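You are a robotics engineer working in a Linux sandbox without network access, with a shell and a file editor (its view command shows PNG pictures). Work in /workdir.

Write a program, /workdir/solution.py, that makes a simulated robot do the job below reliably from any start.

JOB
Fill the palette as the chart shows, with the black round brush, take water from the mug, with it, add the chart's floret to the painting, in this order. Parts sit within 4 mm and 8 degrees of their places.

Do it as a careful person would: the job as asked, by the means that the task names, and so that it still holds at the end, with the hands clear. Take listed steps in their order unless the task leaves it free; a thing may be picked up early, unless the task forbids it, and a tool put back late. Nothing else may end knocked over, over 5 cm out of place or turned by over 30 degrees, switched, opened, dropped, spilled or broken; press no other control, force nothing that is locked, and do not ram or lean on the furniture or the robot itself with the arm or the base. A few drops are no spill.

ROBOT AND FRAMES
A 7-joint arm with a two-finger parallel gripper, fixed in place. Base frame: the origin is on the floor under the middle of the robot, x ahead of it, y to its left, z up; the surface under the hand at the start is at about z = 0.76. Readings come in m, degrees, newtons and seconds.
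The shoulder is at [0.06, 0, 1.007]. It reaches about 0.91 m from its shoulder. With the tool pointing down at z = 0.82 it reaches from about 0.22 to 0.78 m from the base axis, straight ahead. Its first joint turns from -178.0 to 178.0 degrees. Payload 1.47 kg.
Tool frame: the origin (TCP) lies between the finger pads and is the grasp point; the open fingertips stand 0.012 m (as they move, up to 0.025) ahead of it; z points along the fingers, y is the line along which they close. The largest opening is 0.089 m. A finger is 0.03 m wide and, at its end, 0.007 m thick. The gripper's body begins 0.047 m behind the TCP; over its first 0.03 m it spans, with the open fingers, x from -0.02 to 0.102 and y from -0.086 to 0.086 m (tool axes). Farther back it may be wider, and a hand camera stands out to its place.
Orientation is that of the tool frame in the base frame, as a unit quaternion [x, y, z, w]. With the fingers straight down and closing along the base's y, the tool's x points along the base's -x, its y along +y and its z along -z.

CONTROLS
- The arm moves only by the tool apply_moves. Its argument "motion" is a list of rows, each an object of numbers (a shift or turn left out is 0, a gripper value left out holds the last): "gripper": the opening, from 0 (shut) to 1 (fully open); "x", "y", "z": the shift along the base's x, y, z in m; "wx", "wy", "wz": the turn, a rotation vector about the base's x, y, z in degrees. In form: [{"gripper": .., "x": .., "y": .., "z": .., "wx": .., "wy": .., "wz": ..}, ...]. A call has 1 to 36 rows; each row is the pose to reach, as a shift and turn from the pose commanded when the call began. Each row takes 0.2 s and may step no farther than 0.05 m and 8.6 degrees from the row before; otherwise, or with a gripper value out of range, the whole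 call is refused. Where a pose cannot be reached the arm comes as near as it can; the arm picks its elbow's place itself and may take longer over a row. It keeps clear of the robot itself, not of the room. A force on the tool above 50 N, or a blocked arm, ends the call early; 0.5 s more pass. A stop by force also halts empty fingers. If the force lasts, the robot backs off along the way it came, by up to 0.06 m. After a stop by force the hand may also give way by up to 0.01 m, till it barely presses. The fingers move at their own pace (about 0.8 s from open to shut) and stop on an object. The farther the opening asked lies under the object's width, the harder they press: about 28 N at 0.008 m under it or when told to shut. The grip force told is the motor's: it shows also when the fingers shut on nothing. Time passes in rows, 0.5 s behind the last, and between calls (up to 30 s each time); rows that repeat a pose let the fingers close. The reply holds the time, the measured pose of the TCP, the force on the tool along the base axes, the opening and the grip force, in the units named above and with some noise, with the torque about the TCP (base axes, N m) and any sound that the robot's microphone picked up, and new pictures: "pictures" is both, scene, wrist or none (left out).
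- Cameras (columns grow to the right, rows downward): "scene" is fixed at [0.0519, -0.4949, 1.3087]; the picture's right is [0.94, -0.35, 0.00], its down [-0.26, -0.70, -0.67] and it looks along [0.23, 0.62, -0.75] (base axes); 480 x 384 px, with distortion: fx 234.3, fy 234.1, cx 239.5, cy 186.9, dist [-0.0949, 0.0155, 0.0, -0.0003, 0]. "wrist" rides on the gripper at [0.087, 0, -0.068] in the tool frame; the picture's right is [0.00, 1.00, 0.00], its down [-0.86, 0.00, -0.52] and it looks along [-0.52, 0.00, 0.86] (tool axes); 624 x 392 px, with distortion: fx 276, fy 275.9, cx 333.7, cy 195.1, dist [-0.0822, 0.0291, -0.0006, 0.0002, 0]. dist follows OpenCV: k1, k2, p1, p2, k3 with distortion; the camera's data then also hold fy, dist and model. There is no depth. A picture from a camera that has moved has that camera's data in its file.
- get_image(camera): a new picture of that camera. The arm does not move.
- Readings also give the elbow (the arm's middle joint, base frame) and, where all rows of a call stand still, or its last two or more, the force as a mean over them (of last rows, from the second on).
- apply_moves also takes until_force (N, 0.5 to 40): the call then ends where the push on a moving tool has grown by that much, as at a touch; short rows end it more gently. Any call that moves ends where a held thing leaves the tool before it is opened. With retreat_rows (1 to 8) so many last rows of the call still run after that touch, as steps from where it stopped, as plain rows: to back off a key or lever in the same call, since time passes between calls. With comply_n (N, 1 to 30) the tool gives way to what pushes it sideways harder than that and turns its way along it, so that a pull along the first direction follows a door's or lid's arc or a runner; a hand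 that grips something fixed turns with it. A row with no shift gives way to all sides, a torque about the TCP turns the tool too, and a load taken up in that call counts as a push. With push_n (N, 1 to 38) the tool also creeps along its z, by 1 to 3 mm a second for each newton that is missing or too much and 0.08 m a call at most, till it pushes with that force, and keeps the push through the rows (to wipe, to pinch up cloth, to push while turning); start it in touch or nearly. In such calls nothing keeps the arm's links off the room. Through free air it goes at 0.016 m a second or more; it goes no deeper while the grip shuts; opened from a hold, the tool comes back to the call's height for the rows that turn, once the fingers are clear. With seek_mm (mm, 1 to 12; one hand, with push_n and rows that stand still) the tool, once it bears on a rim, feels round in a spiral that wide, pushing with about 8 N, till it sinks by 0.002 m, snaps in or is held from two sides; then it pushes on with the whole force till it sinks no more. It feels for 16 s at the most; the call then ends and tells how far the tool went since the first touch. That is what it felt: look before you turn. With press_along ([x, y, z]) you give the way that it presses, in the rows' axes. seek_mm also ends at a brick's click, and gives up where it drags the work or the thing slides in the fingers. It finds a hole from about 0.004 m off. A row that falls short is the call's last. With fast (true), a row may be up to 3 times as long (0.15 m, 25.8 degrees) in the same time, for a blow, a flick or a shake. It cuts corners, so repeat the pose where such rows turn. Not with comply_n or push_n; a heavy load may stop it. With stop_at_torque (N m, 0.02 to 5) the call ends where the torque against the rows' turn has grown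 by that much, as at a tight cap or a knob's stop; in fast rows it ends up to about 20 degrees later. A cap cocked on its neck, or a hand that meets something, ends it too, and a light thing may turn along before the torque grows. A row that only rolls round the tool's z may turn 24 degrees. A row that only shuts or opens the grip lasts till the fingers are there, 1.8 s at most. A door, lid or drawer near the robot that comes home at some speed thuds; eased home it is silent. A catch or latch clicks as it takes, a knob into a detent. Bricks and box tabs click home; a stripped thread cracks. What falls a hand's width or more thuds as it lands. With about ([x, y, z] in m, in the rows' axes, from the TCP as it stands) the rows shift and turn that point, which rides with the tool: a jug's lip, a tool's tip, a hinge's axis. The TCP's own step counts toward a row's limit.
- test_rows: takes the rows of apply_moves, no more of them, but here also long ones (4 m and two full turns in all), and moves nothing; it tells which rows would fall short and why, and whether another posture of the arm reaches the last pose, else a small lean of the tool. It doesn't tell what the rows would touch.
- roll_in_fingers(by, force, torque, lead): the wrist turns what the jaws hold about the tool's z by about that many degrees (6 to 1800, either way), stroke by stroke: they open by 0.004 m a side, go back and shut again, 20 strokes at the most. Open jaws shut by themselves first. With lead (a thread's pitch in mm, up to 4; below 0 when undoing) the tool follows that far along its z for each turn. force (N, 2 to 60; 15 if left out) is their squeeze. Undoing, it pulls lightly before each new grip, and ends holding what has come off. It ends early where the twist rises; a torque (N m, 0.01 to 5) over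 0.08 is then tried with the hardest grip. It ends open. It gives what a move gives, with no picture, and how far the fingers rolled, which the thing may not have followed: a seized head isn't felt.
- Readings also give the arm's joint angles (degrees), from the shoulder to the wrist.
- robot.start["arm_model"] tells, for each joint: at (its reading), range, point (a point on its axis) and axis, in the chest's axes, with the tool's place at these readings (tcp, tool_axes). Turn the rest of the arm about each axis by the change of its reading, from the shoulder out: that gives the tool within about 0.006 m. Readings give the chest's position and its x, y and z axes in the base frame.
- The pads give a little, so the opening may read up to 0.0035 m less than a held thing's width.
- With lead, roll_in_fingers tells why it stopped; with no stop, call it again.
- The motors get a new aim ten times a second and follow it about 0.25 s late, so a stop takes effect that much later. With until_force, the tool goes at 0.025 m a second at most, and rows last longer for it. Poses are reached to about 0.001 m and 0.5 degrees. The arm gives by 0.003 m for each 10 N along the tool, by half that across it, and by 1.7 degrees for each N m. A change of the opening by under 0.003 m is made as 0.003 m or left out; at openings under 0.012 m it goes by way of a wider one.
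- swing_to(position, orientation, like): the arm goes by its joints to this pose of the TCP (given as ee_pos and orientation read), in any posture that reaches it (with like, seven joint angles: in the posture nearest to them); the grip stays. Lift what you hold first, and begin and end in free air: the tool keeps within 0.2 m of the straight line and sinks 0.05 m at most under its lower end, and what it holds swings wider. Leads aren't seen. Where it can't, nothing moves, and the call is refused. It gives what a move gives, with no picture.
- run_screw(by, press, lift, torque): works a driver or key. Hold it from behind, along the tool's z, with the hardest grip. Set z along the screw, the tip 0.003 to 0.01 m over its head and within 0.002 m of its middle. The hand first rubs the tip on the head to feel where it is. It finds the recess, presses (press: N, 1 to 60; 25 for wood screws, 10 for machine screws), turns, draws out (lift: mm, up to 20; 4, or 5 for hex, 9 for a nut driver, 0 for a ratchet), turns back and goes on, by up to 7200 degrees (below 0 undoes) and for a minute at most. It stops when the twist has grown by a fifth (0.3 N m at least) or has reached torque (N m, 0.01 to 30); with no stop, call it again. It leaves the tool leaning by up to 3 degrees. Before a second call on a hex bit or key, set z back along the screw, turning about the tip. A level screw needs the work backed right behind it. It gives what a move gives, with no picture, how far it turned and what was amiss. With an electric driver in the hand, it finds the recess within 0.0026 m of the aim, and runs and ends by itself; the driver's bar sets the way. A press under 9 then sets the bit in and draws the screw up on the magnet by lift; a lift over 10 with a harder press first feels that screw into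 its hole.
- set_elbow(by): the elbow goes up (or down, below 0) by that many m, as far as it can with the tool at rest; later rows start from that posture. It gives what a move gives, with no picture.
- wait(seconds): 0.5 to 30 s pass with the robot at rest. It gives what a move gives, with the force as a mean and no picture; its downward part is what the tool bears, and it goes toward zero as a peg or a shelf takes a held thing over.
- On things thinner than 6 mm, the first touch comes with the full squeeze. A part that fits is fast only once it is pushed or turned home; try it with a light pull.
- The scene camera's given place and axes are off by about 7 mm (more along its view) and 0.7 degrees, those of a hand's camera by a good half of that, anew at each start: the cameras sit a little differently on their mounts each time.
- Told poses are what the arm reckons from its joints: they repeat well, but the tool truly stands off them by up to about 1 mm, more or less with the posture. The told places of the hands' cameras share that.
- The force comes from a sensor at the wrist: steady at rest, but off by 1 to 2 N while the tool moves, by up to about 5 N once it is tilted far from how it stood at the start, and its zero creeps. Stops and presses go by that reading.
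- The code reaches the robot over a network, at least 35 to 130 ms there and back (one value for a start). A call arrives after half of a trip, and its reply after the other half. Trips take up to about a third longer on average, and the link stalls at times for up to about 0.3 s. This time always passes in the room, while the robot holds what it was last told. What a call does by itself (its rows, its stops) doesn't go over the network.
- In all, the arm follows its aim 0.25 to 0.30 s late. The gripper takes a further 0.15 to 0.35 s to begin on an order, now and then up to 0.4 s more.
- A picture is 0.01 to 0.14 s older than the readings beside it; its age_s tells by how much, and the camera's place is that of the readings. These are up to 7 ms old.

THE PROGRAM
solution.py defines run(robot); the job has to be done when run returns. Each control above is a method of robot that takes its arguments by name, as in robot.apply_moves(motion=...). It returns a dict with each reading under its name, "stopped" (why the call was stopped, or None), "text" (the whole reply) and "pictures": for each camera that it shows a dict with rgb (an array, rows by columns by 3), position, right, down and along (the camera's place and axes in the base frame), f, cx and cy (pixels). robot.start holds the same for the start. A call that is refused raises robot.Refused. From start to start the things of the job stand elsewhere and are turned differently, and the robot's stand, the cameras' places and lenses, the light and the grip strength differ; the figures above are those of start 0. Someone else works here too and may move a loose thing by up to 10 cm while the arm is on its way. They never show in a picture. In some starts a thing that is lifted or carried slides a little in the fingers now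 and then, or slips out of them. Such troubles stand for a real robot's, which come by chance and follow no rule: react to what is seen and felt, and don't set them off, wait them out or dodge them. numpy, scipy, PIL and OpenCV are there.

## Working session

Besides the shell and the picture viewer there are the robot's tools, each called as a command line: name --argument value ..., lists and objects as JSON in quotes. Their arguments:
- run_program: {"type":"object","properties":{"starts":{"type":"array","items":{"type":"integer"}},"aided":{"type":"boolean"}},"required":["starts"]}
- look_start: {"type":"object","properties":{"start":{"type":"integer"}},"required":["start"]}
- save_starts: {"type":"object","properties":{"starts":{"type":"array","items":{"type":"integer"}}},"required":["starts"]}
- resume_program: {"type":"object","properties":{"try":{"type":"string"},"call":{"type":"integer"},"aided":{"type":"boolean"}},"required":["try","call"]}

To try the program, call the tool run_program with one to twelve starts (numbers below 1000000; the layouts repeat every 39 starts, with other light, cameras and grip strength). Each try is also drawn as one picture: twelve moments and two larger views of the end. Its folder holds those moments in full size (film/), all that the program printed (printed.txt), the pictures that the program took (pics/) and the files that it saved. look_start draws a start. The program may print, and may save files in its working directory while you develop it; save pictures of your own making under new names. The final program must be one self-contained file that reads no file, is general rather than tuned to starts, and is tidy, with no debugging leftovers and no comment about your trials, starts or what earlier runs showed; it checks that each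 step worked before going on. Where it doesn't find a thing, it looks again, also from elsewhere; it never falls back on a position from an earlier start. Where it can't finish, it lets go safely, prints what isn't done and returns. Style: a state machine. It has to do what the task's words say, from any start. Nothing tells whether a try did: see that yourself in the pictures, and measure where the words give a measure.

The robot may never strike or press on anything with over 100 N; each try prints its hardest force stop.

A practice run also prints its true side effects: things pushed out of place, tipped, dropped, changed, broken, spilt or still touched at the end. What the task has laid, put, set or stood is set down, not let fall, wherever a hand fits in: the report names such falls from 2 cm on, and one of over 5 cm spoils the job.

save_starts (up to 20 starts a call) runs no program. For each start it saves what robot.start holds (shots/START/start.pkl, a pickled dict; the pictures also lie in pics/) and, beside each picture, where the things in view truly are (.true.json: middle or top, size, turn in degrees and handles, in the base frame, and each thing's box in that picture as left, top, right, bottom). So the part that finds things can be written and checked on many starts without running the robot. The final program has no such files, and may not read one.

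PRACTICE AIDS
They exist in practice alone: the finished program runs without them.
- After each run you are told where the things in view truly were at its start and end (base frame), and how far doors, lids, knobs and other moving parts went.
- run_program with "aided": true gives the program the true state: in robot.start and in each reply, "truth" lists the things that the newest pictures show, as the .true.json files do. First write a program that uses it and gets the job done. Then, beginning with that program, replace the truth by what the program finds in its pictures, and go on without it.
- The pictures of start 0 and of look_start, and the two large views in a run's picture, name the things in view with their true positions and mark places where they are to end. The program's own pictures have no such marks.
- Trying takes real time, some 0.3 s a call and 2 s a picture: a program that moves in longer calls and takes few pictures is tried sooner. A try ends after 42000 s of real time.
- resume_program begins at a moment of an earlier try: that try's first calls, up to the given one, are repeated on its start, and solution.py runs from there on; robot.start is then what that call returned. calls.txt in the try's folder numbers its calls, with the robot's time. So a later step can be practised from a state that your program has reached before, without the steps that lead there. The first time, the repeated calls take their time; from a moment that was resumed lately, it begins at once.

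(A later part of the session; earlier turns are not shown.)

run_program --starts '[108,1,5,12]' --aided true

```text
start 108: the program ran to its end; ended at 620 s after 257 calls; force stops 0; side effects: none; picture: runs/035_start108/film.png
truly, at the start (base frame, m): lemon yellow paint pan middle [0.512, 0.164, 0.764], turned -80.0 degrees; yellow ochre paint pan middle [0.523, -0.219, 0.764], turned -85.0 degrees; orange paint pan middle [0.473, -0.23, 0.764], turned -86.0 degrees; scarlet paint pan middle [0.602, 0.208, 0.764], turned -86.0 degrees; rose paint pan middle [0.524, -0.151, 0.764], turned -97.0 degrees; violet paint pan middle [0.594, 0.154, 0.764], turned -94.0 degrees; ultramarine paint pan middle [0.57, -0.223, 0.764], turned -87.0 degrees; turquoise paint pan middle [0.437, 0.207, 0.764], turned -95.0 degrees; sap green paint pan middle [0.578, -0.167, 0.764], turned -100.0 degrees; burnt sienna paint pan middle [0.451, 0.161, 0.764], turned -76.0 degrees; blue grey paint pan middle [0.526, 0.2, 0.764], turned -89.0 degrees; lamp black paint pan middle [0.477, -0.18, 0.764], turned -97.0 degrees; black round brush middle [0.705, -0.056, 0.774], turned -57.0 degrees; marbled mug middle [0.722, -0.247, 0.812], turned -91.0 degrees; begun flower painting middle [0.749, -0.003, 0.769], its own corners [[0.678, 0.075, 0.769], [0.651, -0.041, 0.769], [0.821, -0.081, 0.769], [0.848, 0.035, 0.769]], 100% lying open; folding palette middle [0.524, 0.003, 0.766], turned -101.0 degrees
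truly, at the end (base frame, m): lemon yellow paint pan middle [0.421, 0.05, 0.764], turned 76.0 degrees; yellow ochre paint pan middle [0.526, -0.233, 0.764], turned -64.0 degrees; orange paint pan middle [0.471, -0.251, 0.764], turned -99.0 degrees; scarlet paint pan middle [0.602, 0.208, 0.764], turned -86.0 degrees; rose paint pan middle [0.491, -0.234, 0.764], turned -99.0 degrees; violet paint pan middle [0.594, 0.154, 0.764], turned -94.0 degrees; ultramarine paint pan middle [0.57, -0.223, 0.764], turned -87.0 degrees; turquoise paint pan middle [0.437, 0.207, 0.764], turned -95.0 degrees; sap green paint pan middle [0.57, -0.195, 0.764], turned -86.0 degrees; burnt sienna paint pan middle [0.451, 0.161, 0.764], turned -76.0 degrees; blue grey paint pan middle [0.526, 0.2, 0.764], turned -89.0 degrees; lamp black paint pan middle [0.46, -0.23, 0.764], turned -99.0 degrees; black round brush middle [0.705, -0.057, 0.773], turned -58.0 degrees; marbled mug middle [0.722, -0.247, 0.812], turned -91.0 degrees; begun flower painting middle [0.749, -0.003, 0.769], its own corners [[0.678, 0.075, 0.769], [0.651, -0.041, 0.769], [0.821, -0.081, 0.769], [0.848, 0.035, 0.769]], 100% lying open; palette lid middle [0.49, -0.104, 0.762], turned to 180.0 degrees (shut 0.0, open 180.0)
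truly, parts that move: palette lid turns from 0 (shut) to 180 (open) degrees: 180 at the start, 179.6 to 181.9 on the way, 180 at the end
[22] RIGHT_PAN: the fingers missed the pan
[27] RESCUE_PAN: the pan is not to be gripped
[33] RESCUE_PAN: the pan is not to be gripped
[37] RESCUE_PAN: the pan is not to be gripped
[41] RESCUE_PAN: the pan is not to be gripped
[47] RESCUE_PAN: the pan is not to be gripped
[51] RESCUE_PAN: the pan is not to be gripped
[55] RESCUE_PAN: the pan is not to be gripped
[61] RESCUE_PAN: the pan is not to be gripped
[61] Not done: filling the palette, taking water from the mug, painting the floret.

start 1: the program ran to its end; ended at 2008 s after 871 calls; force stops 0; side effects: none; picture: runs/035_start1/film.png
truly, at the start (base frame, m): lemon yellow paint pan middle [0.579, 0.175, 0.764], turned -90.0 degrees; yellow ochre paint pan middle [0.558, -0.224, 0.764], turned -112.0 degrees; orange paint pan middle [0.5, -0.247, 0.764], turned -119.0 degrees; scarlet paint pan middle [0.641, 0.211, 0.764], turned -95.0 degrees; rose paint pan middle [0.552, -0.165, 0.764], turned -89.0 degrees; violet paint pan middle [0.631, 0.171, 0.764], turned -89.0 degrees; ultramarine paint pan middle [0.619, -0.24, 0.764], turned -105.0 degrees; turquoise paint pan middle [0.478, 0.232, 0.764], turned -74.0 degrees; sap green paint pan middle [0.607, -0.16, 0.764], turned -92.0 degrees; burnt sienna paint pan middle [0.483, 0.181, 0.764], turned -95.0 degrees; blue grey paint pan middle [0.558, 0.218, 0.764], turned -99.0 degrees; lamp black paint pan middle [0.483, -0.163, 0.764], turned -84.0 degrees; black round brush middle [0.755, -0.056, 0.774], turned -57.0 degrees; marbled mug middle [0.765, -0.218, 0.812], turned -98.0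 degrees; begun flower painting middle [0.799, -0.003, 0.769], its own corners [[0.728, 0.075, 0.769], [0.701, -0.041, 0.769], [0.871, -0.081, 0.769], [0.898, 0.035, 0.769]], 100% lying open; eraser middle [0.58, 0.27, 0.766], turned -20.0 degrees
truly, at the end (base frame, m): lemon yellow paint pan middle [0.246, 0.2, 0.766], turned -90.0 degrees; yellow ochre paint pan middle [0.249, 0.162, 0.766], turned -86.0 degrees; orange paint pan middle [0.25, 0.123, 0.766], turned -89.0 degrees; scarlet paint pan middle [0.253, 0.084, 0.766], turned -87.0 degrees; rose paint pan middle [0.254, 0.047, 0.766], turned -87.0 degrees; violet paint pan middle [0.255, 0.009, 0.766], turned -87.0 degrees; ultramarine paint pan middle [0.208, 0.199, 0.766], turned -87.0 degrees; turquoise paint pan middle [0.21, 0.16, 0.766], turned -89.0 degrees; sap green paint pan middle [0.211, 0.122, 0.766], turned -91.0 degrees; burnt sienna paint pan middle [0.207, 0.082, 0.77], turned -91.0 degrees; blue grey paint pan middle [0.215, 0.043, 0.766], turned -87.0 degrees; lamp black paint pan middle [0.212, -0.002, 0.77], turned -90.0 degrees; black round brush middle [0.746, -0.032, 0.774], turned -80.0 degrees; marbled mug middle [0.765, -0.218, 0.812], turned -98.0 degrees; begun flower painting middle [0.801, -0.003, 0.769], its own corners [[0.729, 0.074, 0.769], [0.702, -0.042, 0.769], [0.873, -0.081, 0.769], [0.899, 0.035, 0.769]], 100% lying open; folding palette middle [0.232, 0.103, 0.766], turned -87.0 degrees
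truly, parts that move: palette lid turns from 0 (shut) to 180 (open) degrees: 180 at the start, 180 to 180 on the way, 180 at the end
[100] RESCUE_PAN: the pan is not to be gripped
[104] RESCUE_PAN: the pan is not to be gripped
[114] GRIP_PAN: the fingers do not get down beside the pan
[192] RESCUE_PAN: the pan is not to be gripped
[199] RESCUE_PAN: the pan is not to be gripped
[227] RESCUE_PAN: the pan is not to be gripped
[233] RESCUE_PAN: the pan is not to be gripped
[245] RESCUE_PAN: a move fell short
[251] SET_PAN_DOWN: a move fell short
[257] FIND_PANS: a move fell short
[260] FIND_PANS: a move fell short
[263] FIND_PANS: a move fell short
[266] FIND_PANS: a move fell short
[266] Not done: filling the palette, taking water from the mug, painting the floret.

start 5: the program ran to its end; ended at 1417 s after 662 calls; force stops 0; side effects: none; picture: runs/035_start5/film.png
truly, at the start (base frame, m): lemon yellow paint pan middle [0.505, 0.212, 0.764], turned -64.0 degrees; yellow ochre paint pan middle [0.523, -0.177, 0.764], turned -96.0 degrees; orange paint pan middle [0.438, -0.185, 0.764], turned -95.0 degrees; scarlet paint pan middle [0.563, 0.251, 0.764], turned -89.0 degrees; rose paint pan middle [0.513, -0.104, 0.764], turned -82.0 degrees; violet paint pan middle [0.571, 0.212, 0.764], turned -93.0 degrees; ultramarine paint pan middle [0.576, -0.164, 0.764], turned -92.0 degrees; turquoise paint pan middle [0.433, 0.285, 0.764], turned -88.0 degrees; sap green paint pan middle [0.566, -0.115, 0.764], turned -95.0 degrees; burnt sienna paint pan middle [0.455, 0.223, 0.764], turned -93.0 degrees; blue grey paint pan middle [0.491, 0.271, 0.764], turned -92.0 degrees; lamp black paint pan middle [0.426, -0.129, 0.764], turned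 -91.0 degrees; black round brush middle [0.705, -0.006, 0.774], turned -57.0 degrees; marbled mug middle [0.711, -0.168, 0.812], turned -93.0 degrees; begun flower painting middle [0.75, 0.047, 0.769], its own corners [[0.678, 0.125, 0.769], [0.651, 0.009, 0.769], [0.821, -0.031, 0.769], [0.848, 0.085, 0.769]], 100% lying open; blotting cloth middle [0.538, -0.337, 0.763], its own corners [[0.446, -0.258, 0.763], [0.458, -0.425, 0.763], [0.625, -0.414, 0.766], [0.613, -0.248, 0.763]], 100% lying open
truly, at the end (base frame, m): lemon yellow paint pan middle [0.559, 0.156, 0.766], turned -101.0 degrees; yellow ochre paint pan middle [0.551, 0.117, 0.766], turned -100.0 degrees; orange paint pan middle [0.544, 0.081, 0.766], turned -100.0 degrees; scarlet paint pan middle [0.538, 0.041, 0.766], turned -99.0 degrees; rose paint pan middle [0.532, 0.004, 0.766], turned -99.0 degrees; violet paint pan middle [0.525, -0.035, 0.766], turned -100.0 degrees; ultramarine paint pan middle [0.521, 0.162, 0.766], turned -100.0 degrees; turquoise paint pan middle [0.513, 0.124, 0.766], turned -99.0 degrees; sap green paint pan middle [0.507, 0.087, 0.766], turned -99.0 degrees; burnt sienna paint pan middle [0.5, 0.047, 0.766], turned -100.0 degrees; blue grey paint pan middle [0.494, 0.01, 0.766], turned -100.0 degrees; lamp black paint pan middle [0.463, -0.07, 0.764], turned 31.0 degrees; black round brush middle [0.705, -0.006, 0.774], turned -62.0 degrees; marbled mug middle [0.711, -0.168, 0.812], turned -93.0 degrees; begun flower painting middle [0.75, 0.047, 0.769], its own corners [[0.678, 0.125, 0.769], [0.651, 0.009, 0.769], [0.821, -0.031, 0.769], [0.848, 0.085, 0.769]], 100% lying open; folding palette middle [0.522, 0.064, 0.766], turned -100.0 degrees
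truly, parts that move: palette lid turns from 0 (shut) to 180 (open) degrees: 180 at the start, 180 to 180 on the way, 180 at the end
[14] RESCUE_PAN: the pan is not to be gripped
[177] RESCUE_PAN: the pan is not where it was
[185] RESCUE_PAN: the pan is not where it was
[193] RESCUE_PAN: the pan is not where it was
[201] RESCUE_PAN: the pan is not where it was
[209] RESCUE_PAN: the pan is not where it was
[217] RESCUE_PAN: the pan is not where it was
[225] RESCUE_PAN: the pan is not where it was
[233] RESCUE_PAN: the pan is not where it was
[233] Not done: filling the palette, taking water from the mug, painting the floret.

start 12: the program ran to its end; ended at 1770 s after 760 calls; force stops 0; side effects: none; picture: runs/035_start12/film.png
truly, at the start (base frame, m): lemon yellow paint pan middle [0.55, 0.226, 0.764], turned -81.0 degrees; yellow ochre paint pan middle [0.564, -0.167, 0.764], turned -88.0 degrees; orange paint pan middle [0.477, -0.18, 0.764], turned -63.0 degrees; scarlet paint pan middle [0.62, 0.271, 0.764], turned -94.0 degrees; rose paint pan middle [0.57, -0.123, 0.764], turned -89.0 degrees; violet paint pan middle [0.615, 0.233, 0.764], turned -102.0 degrees; ultramarine paint pan middle [0.641, -0.158, 0.764], turned -84.0 degrees; turquoise paint pan middle [0.491, 0.276, 0.764], turned -83.0 degrees; sap green paint pan middle [0.644, -0.115, 0.764], turned -95.0 degrees; burnt sienna paint pan middle [0.495, 0.208, 0.764], turned -92.0 degrees; blue grey paint pan middle [0.559, 0.265, 0.764], turned -92.0 degrees; lamp black paint pan middle [0.479, -0.125, 0.764], turned -112.0 degrees; black round brush middle [0.755, -0.006, 0.774], turned -57.0 degrees; marbled mug middle [0.791, -0.185, 0.812], turned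 -94.0 degrees; begun flower painting middle [0.799, 0.047, 0.769], its own corners [[0.728, 0.125, 0.769], [0.701, 0.01, 0.769], [0.871, -0.031, 0.769], [0.898, 0.085, 0.769]], 100% lying open; blotting cloth middle [0.588, -0.337, 0.763], its own corners [[0.496, -0.258, 0.763], [0.509, -0.425, 0.763], [0.675, -0.414, 0.766], [0.663, -0.247, 0.763]], 100% lying open
truly, at the end (base frame, m): lemon yellow paint pan middle [0.616, 0.164, 0.766], turned -95.0 degrees; yellow ochre paint pan middle [0.613, 0.126, 0.766], turned -96.0 degrees; orange paint pan middle [0.609, 0.087, 0.766], turned -96.0 degrees; scarlet paint pan middle [0.604, 0.049, 0.766], turned -97.0 degrees; rose paint pan middle [0.601, 0.01, 0.766], turned -96.0 degrees; violet paint pan middle [0.596, -0.027, 0.766], turned -96.0 degrees; ultramarine paint pan middle [0.578, 0.168, 0.766], turned -96.0 degrees; turquoise paint pan middle [0.574, 0.129, 0.766], turned -96.0 degrees; sap green paint pan middle [0.643, -0.044, 0.766], turned -96.0 degrees; burnt sienna paint pan middle [0.497, 0.212, 0.764], turned -92.0 degrees; blue grey paint pan middle [0.559, 0.265, 0.764], turned -92.0 degrees; lamp black paint pan middle [0.479, -0.125, 0.764], turned -112.0 degrees; black round brush middle [0.762, -0.007, 0.774], turned -61.0 degrees; marbled mug middle [0.791, -0.185, 0.812], turned -94.0 degrees; begun flower painting middle [0.804, 0.048, 0.769], its own corners [[0.731, 0.124, 0.769], [0.706, 0.008, 0.769], [0.877, -0.029, 0.769], [0.902, 0.088, 0.769]], 100% lying open; palette lid middle [0.678, 0.06, 0.762], turned to 180.0 degrees (shut 0.0, open 180.0)
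truly, parts that move: palette lid turns from 0 (shut) to 180 (open) degrees: 180 at the start, 173.2 to 182 on the way, 180 at the end
[34] RIGHT_PAN: the fingers missed the pan
[105] RESCUE_PAN: a move was stopped (stopped in row 3: the held thing left the tool; the commanded pose is now the measured one)
[162] RESCUE_PAN: the pan is not to be gripped
[172] RESCUE_PAN: the pan is not to be gripped
[183] RESCUE_PAN: the pan is not to be gripped
[193] RESCUE_PAN: the pan is not to be gripped
[203] RESCUE_PAN: the pan is not to be gripped
[209] RESCUE_PAN: the pan is not to be gripped
[215] RESCUE_PAN: the pan is not to be gripped
[221] RESCUE_PAN: the pan is not to be gripped
[221] Not done: filling the palette, taking water from the mug, painting the floret.
```

```bash
cd /workdir; ls runs | tail -20; wc -l src/*; grep -E "grip|lift|TRUE" runs/035_start108/log.txt | tail -40
```

```text
031_start1
031_start108
031_start12
031_start5
032_start1
032_start108
032_start12
032_start5
033_start1
033_start108
033_start12
033_start5
034_start1
034_start108
034_start12
034_start5
035_start1
035_start108
035_start12
035_start5
  214 src/10_base.py
  202 src/20_palette.py
  155 src/30_pans.py
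   64 src/40_chart.py
   25 src/45_mug.py
  111 src/50_brush.py
   56 src/60_sheet.py
  155 src/70_arm.py
  703 src/80_job.py
 1685 total
[18,60] TRUE [('lemon yel', [0.546, 0.129, 0.769], 166.0, 90)] [552.67 105.08 768.98]
[18,67]   grip 0 0.008 3.7991488713133355 0.0109
[20,69]   lift [-0.3, 0.0, -0.9] [517.98   9.3  765.61] [517.29   8.05 767.68]
[27,94] TRUE [('lemon yel', [0.421, 0.05, 0.764], 76.0, 180)] [ 489.13 -234.25  768.98]
[27,101]   grip 0 0.008 9.14280573764021 0.0156
[27,106]   grip 90 0.004 8.879002290203172 0.0257
[27,107] PRINT RESCUE_PAN: the pan is not to be gripped
[31,114] TRUE [('lemon yel', [0.421, 0.05, 0.764], 76.0, 180)] [ 489.2  -234.51  768.98]
[31,121]   grip 0 -0.004 2.889871079998669 0.0207
[33,123]   lift [-0.3, -0.2, -0.8] [399.45 -91.27 765.99] [399.4  -90.74 771.58]
[33,129]   grip 90 0.015 9.019045727728887 0.0265
[33,130] PRINT RESCUE_PAN: the pan is not to be gripped
[37,137] TRUE [('lemon yel', [0.421, 0.05, 0.764], 76.0, 180)] [ 488.59 -236.16  768.98]
[37,144]   grip 0 0.015 9.218002260671883 0.0152
[37,149]   grip 90 0.002 9.302431904070826 0.0265
[37,150] PRINT RESCUE_PAN: the pan is not to be gripped
[41,157] TRUE [('lemon yel', [0.421, 0.05, 0.764], 76.0, 180)] [ 488.88 -235.81  768.98]
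[41,164]   grip 0 0.008 8.600686377099272 0.0152
[41,169]   grip 90 0.004 8.691593529833682 0.0265
[41,170] PRINT RESCUE_PAN: the pan is not to be gripped
[45,177] TRUE [('lemon yel', [0.421, 0.05, 0.764], 76.0, 180)] [ 489.27 -234.39  768.98]
[45,184]   grip 0 -0.004 2.6476182608302152 0.0207
[47,186]   lift [-0.1, 0.1, -1.1] [399.7  -90.64 765.84] [399.06 -89.03 770.05]
[47,192]   grip 90 0.015 9.111218358416835 0.0265
[47,193] PRINT RESCUE_PAN: the pan is not to be gripped
[51,200] TRUE [('lemon yel', [0.421, 0.05, 0.764], 76.0, 180)] [ 489.52 -235.22  768.98]
[51,207]   grip 0 0.015 9.112546421946428 0.0152
[51,212]   grip 90 0.002 9.64353843071781 0.0265
[51,213] PRINT RESCUE_PAN: the pan is not to be gripped
[55,220] TRUE [('lemon yel', [0.421, 0.05, 0.764], 76.0, 180)] [ 489.57 -235.21  768.98]
[55,227]   grip 0 0.008 8.50760125710743 0.0152
[55,232]   grip 90 0.004 8.731079396994419 0.0265
[55,233] PRINT RESCUE_PAN: the pan is not to be gripped
[59,240] TRUE [('lemon yel', [0.421, 0.05, 0.764], 76.0, 180)] [ 490.1  -232.75  768.98]
[59,247]   grip 0 -0.004 3.045561580616702 0.0207
[61,249]   lift [-0.3, 0.3, -0.7] [400.38 -89.78 766.27] [401.25 -89.15 772.28]
[61,255]   grip 90 0.015 8.815341118359084 0.0265
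[61,256] PRINT RESCUE_PAN: the pan is not to be gripped
```

```bash
cd /workdir; cat src/80_job.py
```

```text
# ---------------------------------------------------------------- the job

PAN_LEAN = 20.0  # keeps the hand's body over the mug's rim, and the held pan in full view
PAN_OPENING = 0.027
PAN_SQUEEZE = 0.013
PAN_RELEASE = 0.024
PAN_GRIP_DEPTH = 0.0065  # of the fingers' lowest corner under the paint's face
PAN_GRIP_BACK = 0.008  # of that corner behind the pan's middle
RESCUE_GRIPS = (  # the turn from the pan's length, the lean, the place of that corner, the opening
    (0, 20, 0.008, 0.027), (90, 8, 0.004, 0.038), (0, 20, -0.004, 0.024), (90, 2, 0.015, 0.035),
    (0, 2, 0.015, 0.034), (90, 20, 0.002, 0.044))
ROLL_LEANS = (-8.0, 70.0)  # between which a pan, held by its ends, tips onto its next side
SEATED_FACE = FLOOR_HEIGHT + PAN_HEIGHT - DIVIDER_HEIGHT  # a seated pan's paint over the dividers
CARRY = 0.027  # a carried pan's paint over the desk
CARRY_PACE = 0.015  # a row; gently, so that a pan that slips is not bowled over
HOVER = 0.045  # of the fingers over the desk, between pans
BRUSH_LEAN = 55.0  # so that the brush slants down like a pen once the tool is upright
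BRUSH_OPENING = 0.022
BRUSH_GRIP = np.array([-0.0075, 0.0, 0.016])  # where the brush's axis crosses the pads
GRIP_TO_BUTT = 0.064
STEADY = 0.0008  # the brush's point is seen again within this, unless it has slid
DIP = 0.016  # of the brush's point under the water
BEND = 1500  # pixels that the brush's point shifts in the picture for each metre of press
FIRST_BEND = 1.0  # and at the first touch
PRESS = 0.0024  # how far the tuft is pressed onto the paper
TRIES = 4  # a step may go wrong this often
VISITS = 20  # and be taken this often in all


class State(Enum):
    FIND_PALETTE = auto()
    MEASURE_CAMERA = auto()
    READ_CHART = auto()
    FIND_PANS = auto()
    GRIP_PAN = auto()
    SEAT_PAN = auto()
    RESCUE_PAN = auto()
    SET_PAN_DOWN = auto()
    RIGHT_PAN = auto()
    FEEL_PAPER = auto()
    GRIP_BRUSH = auto()
    WET_BRUSH = auto()
    LOAD_BRUSH = auto()
    GAUGE_TUFT = auto()
    PLAN_FLORET = auto()
    PAINT_STROKE = auto()
    PUT_BRUSH_BACK = auto()
    LET_GO = auto()
    RETREAT = auto()
    DONE = auto()


PAN_STATES = (State.FIND_PANS, State.GRIP_PAN, State.SEAT_PAN, State.RESCUE_PAN, State.SET_PAN_DOWN,
              State.RIGHT_PAN)
BRUSH_STATES = (State.WET_BRUSH, State.LOAD_BRUSH, State.GAUGE_TUFT, State.PLAN_FLORET,
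                State.PAINT_STROKE, State.PUT_BRUSH_BACK)


class Job:
    """Each state is the method of its name; it gives the next state or raises Trouble."""

    def __init__(self, robot):
        self.arm = Arm(robot)
        self.visits, self.troubles = Counter(), Counter()
        self.survey = None
        self.palette = None
        self.desk_touches = []
        self.tones = None  # the chart's colours, slot by slot
        self.violet = None  # the violet pan's slot
        self.stock = self.full_stock = None  # the latest count, and the last with all pans in order
        self.loose = {}  # the pans that are yet to be seated, by their slots
        self.doubted = set()  # slots whose pans may lie askew
        self.slot = None
        self.lost_at = None  # where a pan last left the fingers
        self.rescues = 0
        self.spare = None  # a bare place on the desk
        self.filled = False
        self.paper_z = None
        self.sheet = None
        self.foot = None  # of the floret
        self.brush_rest = self.brush_seen = None  # the brush as it lay at first, and when last seen
        self.grip = self.tip = None  # of the held brush, in the tool frame
        self.wet = False
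        self.strokes = list(FAN)  # that are yet to be painted
        self.overlong = False
        self.brush_out = False

    @property
    def desk_z(self):
        return float(np.median(self.desk_touches or [DESK_Z]))

    def step(self, state):
        self.visits[state, self.slot] += 1
        if self.visits[state, self.slot] > VISITS:
            raise Trouble("this step keeps coming round")
        return getattr(self, state.name.lower())()

    def recover(self, state):
        """The state that follows trouble in `state`."""
        self.troubles[state, self.slot] += 1
        if state in (State.LET_GO, State.RETREAT):
            return State(state.value + 1)
        if self.troubles[state, self.slot] >= TRIES * (2 if state is State.RESCUE_PAN else 1):
            return State.LET_GO
        if state is State.MEASURE_CAMERA:
            return State.FIND_PALETTE
        if state in (State.SEAT_PAN, State.SET_PAN_DOWN):
            self.lost_at = at_height(self.arm.place, self.desk_z + PAN_HEIGHT)
        if state in PAN_STATES:
            return State.SET_PAN_DOWN if self.arm.holds else State.FIND_PANS
        if state in BRUSH_STATES and not self.arm.holds:
            return State.GRIP_BRUSH
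        if state in (State.GRIP_BRUSH, State.PAINT_STROKE) and self.arm.holds:
            return State.WET_BRUSH if self.strokes else State.PUT_BRUSH_BACK
        return state

    def undone(self):
        steps = {"filling the palette": not self.filled, "taking water from the mug": not self.wet,
                 "painting the floret": self.strokes, "keeping the strokes within 2 cm": self.overlong,
                 "putting the brush back": self.brush_out}
        return [step for step, left in steps.items() if left]

    # ---- looking about

    def search(self, finder, near, distance):
        """The first thing that `finder` finds in views from over `near` and from round about it."""
        for x, y in ((0, 0), (-0.06, 0.1), (-0.06, -0.12), (-0.16, 0), (0, 0.24), (0, -0.26), (-0.28, 0)):
            found = finder(self.arm.look_at(at_height(near + [x, y, 0], self.desk_z), distance))
            if found is not None:
                return found
        return None

    def find_palette(self):
        arm = self.arm
        arm.face_forward()
        arm.set_opening(PAN_SQUEEZE)
        for x, y in ((0.5, 0.04), (0.55, 0.25), (0.55, -0.2), (0.7, 0.0), (0.38, 0.0)):
            self.survey = arm.look_at(np.array([x, y, DESK_Z]), 0.35)
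            self.palette = find_palette(self.survey)
            if self.palette:
                return State.MEASURE_CAMERA
        raise Trouble("the palette is not to be seen")

    def measure_camera(self):
        """Fits the camera's mount to four views of the palette, a touch on it and the fingers."""
        arm = self.arm
        views, palettes = [], []
        for turn, lean in ((0, 40), (-65, 0), (65, 0), (0, PAN_LEAN)):
            views.append(arm.look_at(self.palette.centre, 0.19, self.palette.yaw + turn, lean))
            palettes.append(track_palette(views[-1], self.palette))
            if palettes[-1] is None:
                raise Trouble("the palette is not where it was")
        mount, palette, play = measure_mount(views, palettes, arm.mount)
        if play > 0.0025:
            raise Trouble("the views of the palette disagree")
        arm.raise_elbow()
        arm.mount, arm.point = mount, FINGER_CORNER
        rail = palette.place([-0.0023, 0.0, 0.0])
        arm.move((rail + 0.007 * UP, tool_axes(palette.yaw, PAN_LEAN)))
        if not arm.feel(rail - 0.006 * UP):
            raise Trouble("the palette is not to be felt")
        self.palette = Palette(at_height(palette.centre, arm.place[2]), palette.yaw)
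        self.desk_touches = [arm.place[2] - DIVIDER_HEIGHT]
        arm.mount[:3] += (arm.place[2] - palette.centre[2]) * arm.axes[2]
        self.survey.remount(arm.mount)
        LOG('fing', self.survey.finger_offset() * 1e3, 'dz', (arm.place[2] - palette.centre[2]) * 1e3)
        arm.mount[1] -= self.survey.finger_offset()
        LOG('cal', arm.mount * 1e3, palette.centre * 1e3, palette.yaw, play, arm.place[2])
        return State.READ_CHART

    def read_chart(self):
        for turn, distance in ((-8, 0.36), (-30, 0.36), (20, 0.36), (-8, 0.44)):
            heading = self.palette.yaw + turn
            target = self.palette.centre + 0.36 * toward(heading) + 0.06 * UP
            swatches = read_chart(self.arm.look_at(target, distance, heading, 80))
            if swatches:
                self.tones, self.violet = swatches[0], violet_swatch(swatches[1])
                return State.FIND_PANS
        raise Trouble("the chart is not to be read")

    def locate_palette(self, view):
        """Updates the palette's pose from a view; tells whether it still was about in its place."""
        palette = track_palette(view, self.palette)
        stayed = palette is not None and apart(palette.centre, self.palette.centre) < 0.006
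        if not stayed:
            palette = self.search(find_palette, self.palette.place([-0.08, 0, 0]), 0.35)
        if palette is None:
            raise Trouble("the palette is not to be seen")
        self.palette = Palette(at_height(palette.centre, self.desk_z + DIVIDER_HEIGHT), palette.yaw)
        return stayed

    # ---- filling the palette

    def seated(self, slot, pan):
        return (apart(pan.centre, self.palette.slot(slot)) < 0.0035
                and abs(wrap(pan.yaw - self.palette.yaw, 180)) < 7)

    def find_pans(self):
        """Takes stock of all twelve pans, in the palette or out of it."""
        arm, sightings = self.arm, []
        spots = ((-0.06, 0), (-0.07, 0.17), (-0.05, -0.17), (-0.17, -0.12), (-0.17, 0.12),
                 (0.05, 0.25), (0.05, -0.2))
        for count, (x, y) in enumerate(spots, start=1):
            view = arm.look_at(self.palette.place([x, y, 0]), 0.28)
            if count == 1:
                self.locate_palette(view)
                self.stock = Stock(view, self.palette, {})
            if count == 2:
                plan = Plan(view, self.palette.place([-0.1, 0, -DIVIDER_HEIGHT]), (0.06, 0.12), 0.002)
                points, room = plan.bare_spots(~self.palette.covers(plan.points))
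                self.spare = points[room.argmax()]
            for pan in find_pans(view, at_height(view.eye, self.desk_z + PAN_HEIGHT), (0.22, 0.3)):
                same = [seen for seen in sightings if apart(seen[0].centre, pan.centre) < 0.013]
                if same:
                    same[0].append(pan)
                else:
                    sightings.append([pan])
            colours = [np.mean([pan.colour for pan in seen], axis=0) for seen in sightings]
            pairs = pair_colours(self.tones, colours)
            missing = set(range(len(self.tones))) - set(pairs)
            self.stock.pans = {slot: sightings[index][0] for slot, index in pairs.items()}
            self.loose = {slot: pan for slot, pan in self.stock.pans.items()
                          if slot in self.doubted or not self.seated(slot, pan)}
            LOG('pans', count, len(sightings), missing, list(self.loose))
            self.filled = not missing and not self.loose
            if self.filled:
                return State.FEEL_PAPER if self.strokes else State.RETREAT
            if count >= 3 and self.astray():
                return self.next_pan()
            if count >= 3 and not missing:
                self.full_stock = self.stock
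                return self.next_pan()
        if self.lost_at is None:
            raise Trouble("some pans are not to be seen")
        self.slot = self.slot if self.slot in missing else min(missing)
        return State.RESCUE_PAN

    def astray(self):
        """The slots whose pans may lie askew, or on top of others."""
        return [slot for slot, pan in self.loose.items()
                if slot in self.doubted or self.palette.covers(pan.centre, 0.01)]

    def next_pan(self):
        if not self.loose:
            return State.FIND_PANS
        self.slot = min(self.astray() or self.loose)
        return State.RESCUE_PAN if self.astray() else State.GRIP_PAN

    def aim_at_pan(self, heading, lean=PAN_LEAN, back=PAN_GRIP_BACK):
        """The tool's axes for a grip on a pan; moves then steer the middle of that pan's face."""
        axes = tool_axes(heading, lean)
        self.arm.point = FINGER_CORNER + (back * toward(heading) + PAN_GRIP_DEPTH * UP) @ axes
        return axes

    def grip_pan(self):
        arm, pan = self.arm, self.loose.pop(self.slot)
        arm.raise_elbow(drift=30.0)
        axes = self.aim_at_pan(pan.yaw)
        hover = at_height(pan.centre, self.desk_z + HOVER)
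        view = arm.move(arm.rise(hover[2]), (hover, axes), opening=PAN_OPENING, look=True)
        pan = fit_pan(view, pan.centre, pan.yaw)
        self.doubted.add(self.slot)
        if pan is None:
            raise Trouble("the pan is not where it was")
        arm.move((pan.centre + 0.010 * UP, self.aim_at_pan(pan.yaw)))
        early = arm.touch(pan.centre, 0.006)
        LOG('touch', self.slot, early * 1e3)
        if early > 0:
            raise Trouble("the fingers do not get down beside the pan")
        self.desk_touches.append(arm.place[2] - PAN_GRIP_DEPTH)
        arm.set_opening(PAN_SQUEEZE, lift=PAN_HEIGHT - PAN_GRIP_DEPTH)
        if not arm.holds or arm.opening > 0.022:
            raise Trouble("the fingers missed the pan")
        return State.SEAT_PAN

    def seat_pan(self):
        """Lets go only when the fingers reach the dividers, for then the pan is between them."""
        arm = self.arm
        for nudge in ((0, 0), (0, 0), (0, 0.001), (0, -0.001), (0.0012, 0), (-0.0012, 0)):
            seat = self.palette.slot(self.slot) + PAN_GRIP_DEPTH * UP
            over = at_height(seat, self.desk_z + CARRY)
            view = arm.move(arm.rise(over[2]), (over, self.aim_at_pan(self.palette.yaw)),
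                            (seat + 0.009 * UP, None), pace=CARRY_PACE, look=True)
            slide = pan_slide(view, arm.place, self.palette.yaw)
            LOG('held', arm.opening, slide if slide is None else slide * 1e3)
            if not arm.holds or slide is None:
                raise Trouble("the pan slipped in the fingers")
            if not self.locate_palette(view):
                continue
            shift = spin(self.palette.yaw) @ [nudge[0] - slide.mean(), nudge[1], PAN_GRIP_DEPTH]
            seat = self.palette.slot(self.slot) + shift
            arm.move((seat + 0.006 * UP, self.aim_at_pan(self.palette.yaw)))
            LOG('MARK', 1e3 * (seat - arm.axes @ arm.point))
            early = arm.touch(seat, 0.0008)
            LOG('seat', (arm.place - seat) * 1e3)
            if early < 0.0013:
                break
        else:
            raise Trouble("the pan does not go into its slot")
        pressing = not arm.reply["stopped"]  # after a stop the hand has already given way
        arm.set_opening(PAN_RELEASE, lift=0.0007 + 0.001 * pressing)
        view = arm.move(arm.rise(self.desk_z + HOVER), look=True)
        self.locate_palette(view)
        face = self.palette.slot(self.slot) + SEATED_FACE * UP
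        pan = fit_pan(view, face, self.palette.yaw, slack=0.002)
        LOG('seated', pan and (pan.centre - face) @ spin(self.palette.yaw) * 1e3, self.palette.centre * 1e3)
        if pan is None or not self.seated(self.slot, pan):
< truncated lines 308-400 >
...AN_HEIGHT * UP, 0.04):
            return State.FIND_PANS
        heading = self.palette.yaw - np.copysign(90, self.spare[1])
        before, after = (tool_axes(heading, lean) for lean in ROLL_LEANS)
        corner = self.spare - 0.007 * toward(heading)
        arm.move((at_height(corner, arm.place[2]), before), (corner + 0.03 * UP, None), opening=0.056)
        arm.touch(corner, 0.002)
        arm.set_opening(PAN_SQUEEZE, lift=0.0005 + finger_reach(0.03) - finger_reach(0.056))
        LOG('right', arm.opening, (arm.place - corner) * 1e3, self.spare * 1e3)
        if not arm.holds:
            raise Trouble("the fingers missed the pan")
        arm.move((corner + 0.02 * UP, None), (self.spare + 0.015 * UP, after))
        arm.touch(self.spare, 0.002)
        LOG(' rolled', arm.opening, (arm.place - self.spare) * 1e3, arm.reply['stopped'], arm.reply['joint angles'])
        arm.set_opening(arm.opening + 0.012)
        arm.move(arm.rise(self.desk_z + HOVER), (self.spare + HOVER * UP, tool_axes(heading, PAN_LEAN)))
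        return State.RIGHT_PAN

    # ---- taking up the brush

    def locate_sheet(self):
        """The painting, and a map of it."""
        def finder(view):
            sheet = find_sheet(view, self.desk_z)
            return (sheet, Plan(view, sheet.centre, 0.11, 0.001)) if sheet else None

        found = self.search(finder, self.palette.place([0.16, -0.07, 0]), 0.32)
        if found is None:
            raise Trouble("the painting is not to be seen")
        return found

    def bare_paper(self, sheet, plan):
        """The roomiest bare spot of the painting that an upright tool reaches."""
        points, room = plan.bare_spots(sheet.margin(plan.points) > 0)
        too_far = np.maximum(np.linalg.norm((points - SHOULDER)[:, :2], axis=1) - 0.72, 0)
        if self.brush_rest:
            room = np.minimum(room, abs(np.cross(points - self.brush_rest.butt, self.brush_rest.way)[:, 2]))
        best = (room - 0.5 * too_far).argmax()
        LOG('sheet', sheet.centre * 1e3, sheet.yaw, points[best] * 1e3, room[best])
        if room[best] < 0.02:
            raise Trouble("the painting has no bare place for the floret")
        return points[best]

    def feel_paper(self):
        arm = self.arm
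        sheet, plan = self.locate_sheet()
        spot = self.bare_paper(sheet, plan)
        arm.raise_elbow()
        arm.point = FINGER_CORNER
        axes = tool_axes(bearing(spot), PAN_LEAN)
        arm.move((spot + 0.05 * UP, axes), opening=PAN_SQUEEZE)
        heights = []
        for _ in range(3):
            arm.move((spot + 0.007 * UP, axes), pace=0.015)
            heights.append(arm.touch(spot, 0.008))
        LOG('paper', np.array(heights) * 1e3, spot * 1e3, self.desk_z * 1e3)
        if abs(np.median(heights)) > 0.005:
            raise Trouble("the paper is not to be felt")
        self.paper_z = spot[2] + np.median(heights)
        return State.GRIP_BRUSH

    def locate_brush(self):
        z = self.desk_z + 0.013
        brush = self.search(lambda view: find_brush(view, z), self.palette.place([0.1, 0.0, 0]), 0.3)
        if brush is None:
            raise Trouble("the black brush is not to be seen")
        return brush

    def grip_brush(self):
        arm = self.arm
        arm.move(arm.rise(self.desk_z + OVER_ALL), opening=PAN_SQUEEZE)
        brush = self.locate_brush()
        heading = wrap(bearing(brush.way), 180)
        views = [arm.look_at(brush.middle + spin(heading) @ [-0.058, side, 0], 0.27, heading)
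                 for side in (-0.085, 0.085)]
        sightings = [trace_brush(view, brush.middle, heading) for view in views]
        if not all(sightings):
            raise Trouble("the brush is not where it was")
        brush = cross_sightings(views, sightings)
        LOG('brush', brush.butt * 1e3, brush.tip * 1e3)
        grip = brush.butt + GRIP_TO_BUTT * brush.way
        axes = tool_axes(bearing(brush.way), BRUSH_LEAN)
        arm.point = BRUSH_GRIP
        view = arm.move((at_height(grip, arm.place[2]), axes), (grip + 0.022 * UP, None),
                        opening=BRUSH_OPENING, look=True)
        expected = view.project(brush.tip)
        pixel = tuft_pixel(view, expected)
        LOG('pregrip', expected, pixel)
        seen_twice = self.brush_seen and apart(self.brush_seen.tip, brush.tip) < 0.004
        self.brush_seen = brush
        if (pixel is None or abs(pixel[1] - expected[1]) > 12) and not seen_twice:
            raise Trouble("the brush's point does not show where it was")
        met = arm.feel(grip, pace=0.002)
        LOG('gripb', met, (arm.place - grip) * 1e3)
        if arm.place[2] > grip[2] + 0.010:
            raise Trouble("the fingers do not get down beside the brush")
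        arm.set_opening(0.0, lift=0.001 * met)
        if not arm.holds:
            raise Trouble("the fingers missed the brush")
        self.brush_rest, self.brush_out = self.brush_rest or brush, True
        self.grip, self.tip = (np.array([grip, brush.tip]) - arm.tcp) @ arm.axes * [1, 0, 1]
        arm.move(arm.rise(self.desk_z + 0.06), pace=0.015)
        return State.WET_BRUSH if self.strokes else State.PUT_BRUSH_BACK

    def carry_tuft(self, goal, axes):
        """Takes the brush's point up, across and down to `goal`, and looks."""
        arm = self.arm
        arm.point = self.tip
        z = max(goal[2], arm.place[2])
        view = arm.move(arm.rise(z), (at_height(goal, z), axes), (goal, None), pace=0.03, look=True)
        if not arm.holds:
            raise Trouble("the brush slipped out of the fingers")
        return view

    def sight_tuft(self, goal, heading):
        """Finds the brush's point anew, over pale ground about `goal`; tells how far it has slid."""
        for x, y in ((0, 0), (0, 0.014), (0, -0.014), (0.025, 0), (0.05, 0.014), (-0.02, 0.028)):
            view = self.carry_tuft(goal + spin(heading) @ [x, y, 0], tool_axes(heading, 0))
            pixel = tuft_pixel(view, view.project(self.arm.place))
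            if pixel is not None:
                break
        else:
            raise Trouble("the brush's point is not to be seen")
        eye, ray = view.to_tool(view.eye), view.rays(pixel) @ view.tool
        nearest = eye + (self.grip - eye) @ ray * ray
        tip = nearest + ray * np.sqrt(abs(sum((self.tip - self.grip) ** 2 - (nearest - self.grip) ** 2)))
        tip[1] = 0
        slid = np.linalg.norm(tip - self.tip)
        LOG('tuft', pixel, tip * 1e3, slid * 1e3)
        self.arm.point = self.tip = tip
        return slid

    def sight_over_lid(self):
        """Locates the palette and sights the tuft over its lid; gives the dabbing spot and the slide."""
        for _ in range(2):
            view = self.carry_tuft(self.palette.place([0.09, 0, 0.045]), tool_axes(self.palette.yaw, 0))
            if self.locate_palette(view):
                self.arm.raise_elbow()
                well = dabbing_spot(view, self.palette)
                return well, self.sight_tuft(well + 0.035 * UP, self.palette.yaw)
        raise Trouble("the palette is not where it was")

    # ---- water and paint

    def plan_dip(self, mug):
        """The tool's axes, and the places of the brush's point over the mug and in its water."""
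        heading, sunk = bearing(mug - SHOULDER), MUG_HEIGHT - WATER_HEIGHT + DIP
        entry = at_height(mug - 0.012 * toward(heading), self.desk_z + MUG_HEIGHT + 0.03)
        for lean in range(8, 20, 2):
            axes = tool_axes(heading, lean)
            way = axes @ unit(self.tip - self.grip)
            dip = at_height(mug - way / way[2] * (sunk / 2 + 0.002), self.desk_z + MUG_HEIGHT - sunk)
            if all(reachable(point - axes @ self.tip, axes) for point in (entry, dip)):
                break
        return axes, entry, dip

    def wet_brush(self):
        arm = self.arm
        self.sight_over_lid()
        near = self.palette.place([0.19, -0.08, 0])
        mug = self.search(lambda view: find_mug(view, self.desk_z), near, 0.34)
        for _ in range(3):
            if mug is None:
                raise Trouble("the mug is not to be seen")
            axes, entry, dip = self.plan_dip(mug)
            aim, mug = mug, find_mug(self.carry_tuft(entry, axes), self.desk_z)
            LOG('mug', aim * 1e3, None if mug is None else mug * 1e3, np.degrees(np.arcsin(axes[2, 0])))
            if mug is not None and apart(aim, mug) < 0.008:
                break
        else:
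            raise Trouble("the mug is not where it was")
        dip = self.plan_dip(mug)[2]
        met = arm.feel(dip, pace=0.004)
        LOG('dip', met, (arm.place - dip) * 1e3)
        self.wet = arm.holds and not met and arm.place[2] < dip[2] + DIP / 3
        arm.move((entry, None), pace=0.01)
        if not self.wet:
            raise Trouble("the tuft did not get into the water")
        return State.LOAD_BRUSH

    def load_brush(self):
        """Rubs the wet tuft over the violet pan, unless it slid so far that it may have missed the water."""
        if self.sight_over_lid()[1] > 0.012:
            return State.WET_BRUSH
        face = self.palette.slot(self.violet) + SEATED_FACE * UP
        rub = [(face + spin(self.palette.yaw) @ [x, 0, z], None)
               for x, z in ((0.007, 0.004), (0.004, -0.0025), (-0.007, -0.0025), (-0.007, 0.004))]
        self.arm.move((face + 0.02 * UP, None))
        self.arm.move(*rub * 2, pace=0.003)
        return State.GAUGE_TUFT

    def gauge_tuft(self):
        """Finds the height of the brush's point by how the tuft bends on a mixing well of the lid."""
        arm, heights, rows = self.arm, [], []
        well = self.sight_over_lid()[0]
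        for height in (0.015, 0.011, 0.007, 0.004, *np.arange(0.002, -0.009, -0.0007)):
            view = arm.move((well + height * UP, tool_axes(self.palette.yaw, 0)), pace=0.003, look=True)
            pixel = tuft_pixel(view, view.project(arm.place))
            LOG('  g', round(height * 1e3, 2), round((view.from_tool(self.tip)[2] - well[2]) * 1e3, 2), pixel)
            if pixel is None:
                raise Trouble("the brush's point is not to be seen")
            heights.append(view.from_tool(self.tip)[2] - well[2])
            rows.append(pixel[1])
            pressed = (np.mean(rows[:2]) - rows - FIRST_BEND) / BEND
            if pressed[-1] > 0.0024:
                break
        else:
            raise Trouble("the tuft does not touch the lid")
        sight = self.tip - arm.mount[:3] * [1, 0, 1]
        contacts = (heights + pressed)[pressed > 0.0005]
        self.tip = self.tip + sight / sight[2] * np.median(contacts)
        LOG('tip', self.tip * 1e3, contacts * 1e3)
        if len(contacts) < 2 or np.ptp(contacts) > 0.002:
            raise Trouble("the readings of the tuft's bend do not bear each other out")
        return State.PLAN_FLORET

    # ---- the floret

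    def plan_floret(self):
        """Chooses the floret's foot; that of a begun floret goes with the painting."""
        sheet, plan = self.locate_sheet()
        closer = find_sheet(self.arm.look_at(sheet.centre - 0.03 * toward(sheet.yaw), 0.23), self.desk_z)
        LOG('closer', closer and (closer.centre - sheet.centre) * 1e3)
        if closer is None or apart(closer.centre, sheet.centre) > 0.005:
            sheet, plan = self.locate_sheet()
        if len(self.strokes) == len(FAN):
            self.foot = at_height(self.bare_paper(sheet, plan), self.paper_z)
        elif apart(sheet.centre, self.sheet.centre) > 0.005:
            self.foot = sheet.centre + spin(sheet.yaw - self.sheet.yaw) @ (self.foot - self.sheet.centre)
        self.sheet = sheet
        return State.PAINT_STROKE

    def paint_stroke(self):
        """Pulls one stroke down to the foot, with the tuft trailing."""
        arm, yaw = self.arm, self.sheet.yaw + self.strokes[0]
        heading = (yaw + self.sheet.yaw) / 2
        hover = self.foot - 0.009 * toward(heading) + 0.03 * UP
        if self.sight_tuft(hover, heading) > STEADY:
            return State.GAUGE_TUFT
        line = [(self.foot + run * toward(yaw) + z * UP, tool_axes(heading, 0)) for run, z in (
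            (STROKE_LENGTH + 0.005, 0.005), (STROKE_LENGTH - PRESS, -PRESS), (0, -PRESS), (0, 0.005))]
        arm.move(line[0], pace=0.006)
        arm.move(*line[1:], pace=0.0025)
        LOG('foot', self.foot * 1e3, yaw)
        length = stroke_length(self.carry_tuft(hover, tool_axes(heading, 6)), self.foot, yaw)
        LOG('stroke', length, arm.reply['joint angles'])
        if length < 0.010:
            raise Trouble("a stroke left a short or broken line")
        self.overlong |= length > 0.020
        self.strokes.pop(0)
        return State.PAINT_STROKE if self.strokes else State.PUT_BRUSH_BACK

    # ---- clearing away

    def lay_brush(self):
        """Lays the brush where it first lay, butt first, so that the tuft stays off the paper."""
        arm, rest = self.arm, self.brush_rest
        held = self.tip - self.grip
        lean = 91.5 + max(rest.slope, 0) - np.degrees(np.arctan2(held[0], held[2]))
        grip = rest.tip - rest.way * np.linalg.norm(held)
        arm.point = self.grip
        z = max(arm.place[2], self.desk_z + 0.06)
        arm.move(arm.rise(z), (at_height(grip, z), tool_axes(bearing(rest.way), min(lean, 66))),
                 (grip + 0.012 * UP, None), pace=0.02)
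        arm.feel(grip - 0.012 * UP, force=2.5)
        LOG('down', arm.reply['stopped'], (arm.place - grip) * 1e3, lean)
        arm.set_opening(BRUSH_OPENING)
        arm.move(arm.rise(self.desk_z + 0.06), pace=0.015)

    def put_brush_back(self):
        if self.arm.holds:
            self.sight_tuft(self.foot - 0.009 * toward(self.sheet.yaw) + 0.045 * UP, self.sheet.yaw)
            self.lay_brush()
        brush, rest = self.locate_brush(), self.brush_rest
        LOG('back', (brush.middle - rest.middle) * 1e3, bearing(brush.way) - bearing(rest.way))
        if apart(brush.middle, rest.middle) > 0.03 or brush.way @ rest.way < 0.94:
            raise Trouble("the brush does not lie in its place")
        self.brush_out = False
        return State.FIND_PANS

    def let_go(self):
        """Sets down what the fingers hold when the job cannot go on."""
        if self.arm.holds and self.brush_out:
            self.lay_brush()
            self.brush_out = False
        elif self.arm.holds:
            self.arm.feel(at_height(self.arm.place, self.desk_z - 0.002), pace=0.003)
            self.arm.set_opening(self.arm.opening + 0.008)
        return State.RETREAT

    def retreat(self):
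        self.arm.move(self.arm.rise(self.desk_z + OVER_ALL))
        return State.DONE


def run(robot):
    job, state = Job(robot), State.FIND_PALETTE
    while state is not State.DONE:
        try:
            state = job.step(state)
        except (Trouble, robot.Refused, ValueError) as trouble:
            print(f"{state.name}: {trouble}")
            state = job.recover(state)
    print(f"Not done: {', '.join(job.undone())}." if job.undone() else "The job is done.")
```

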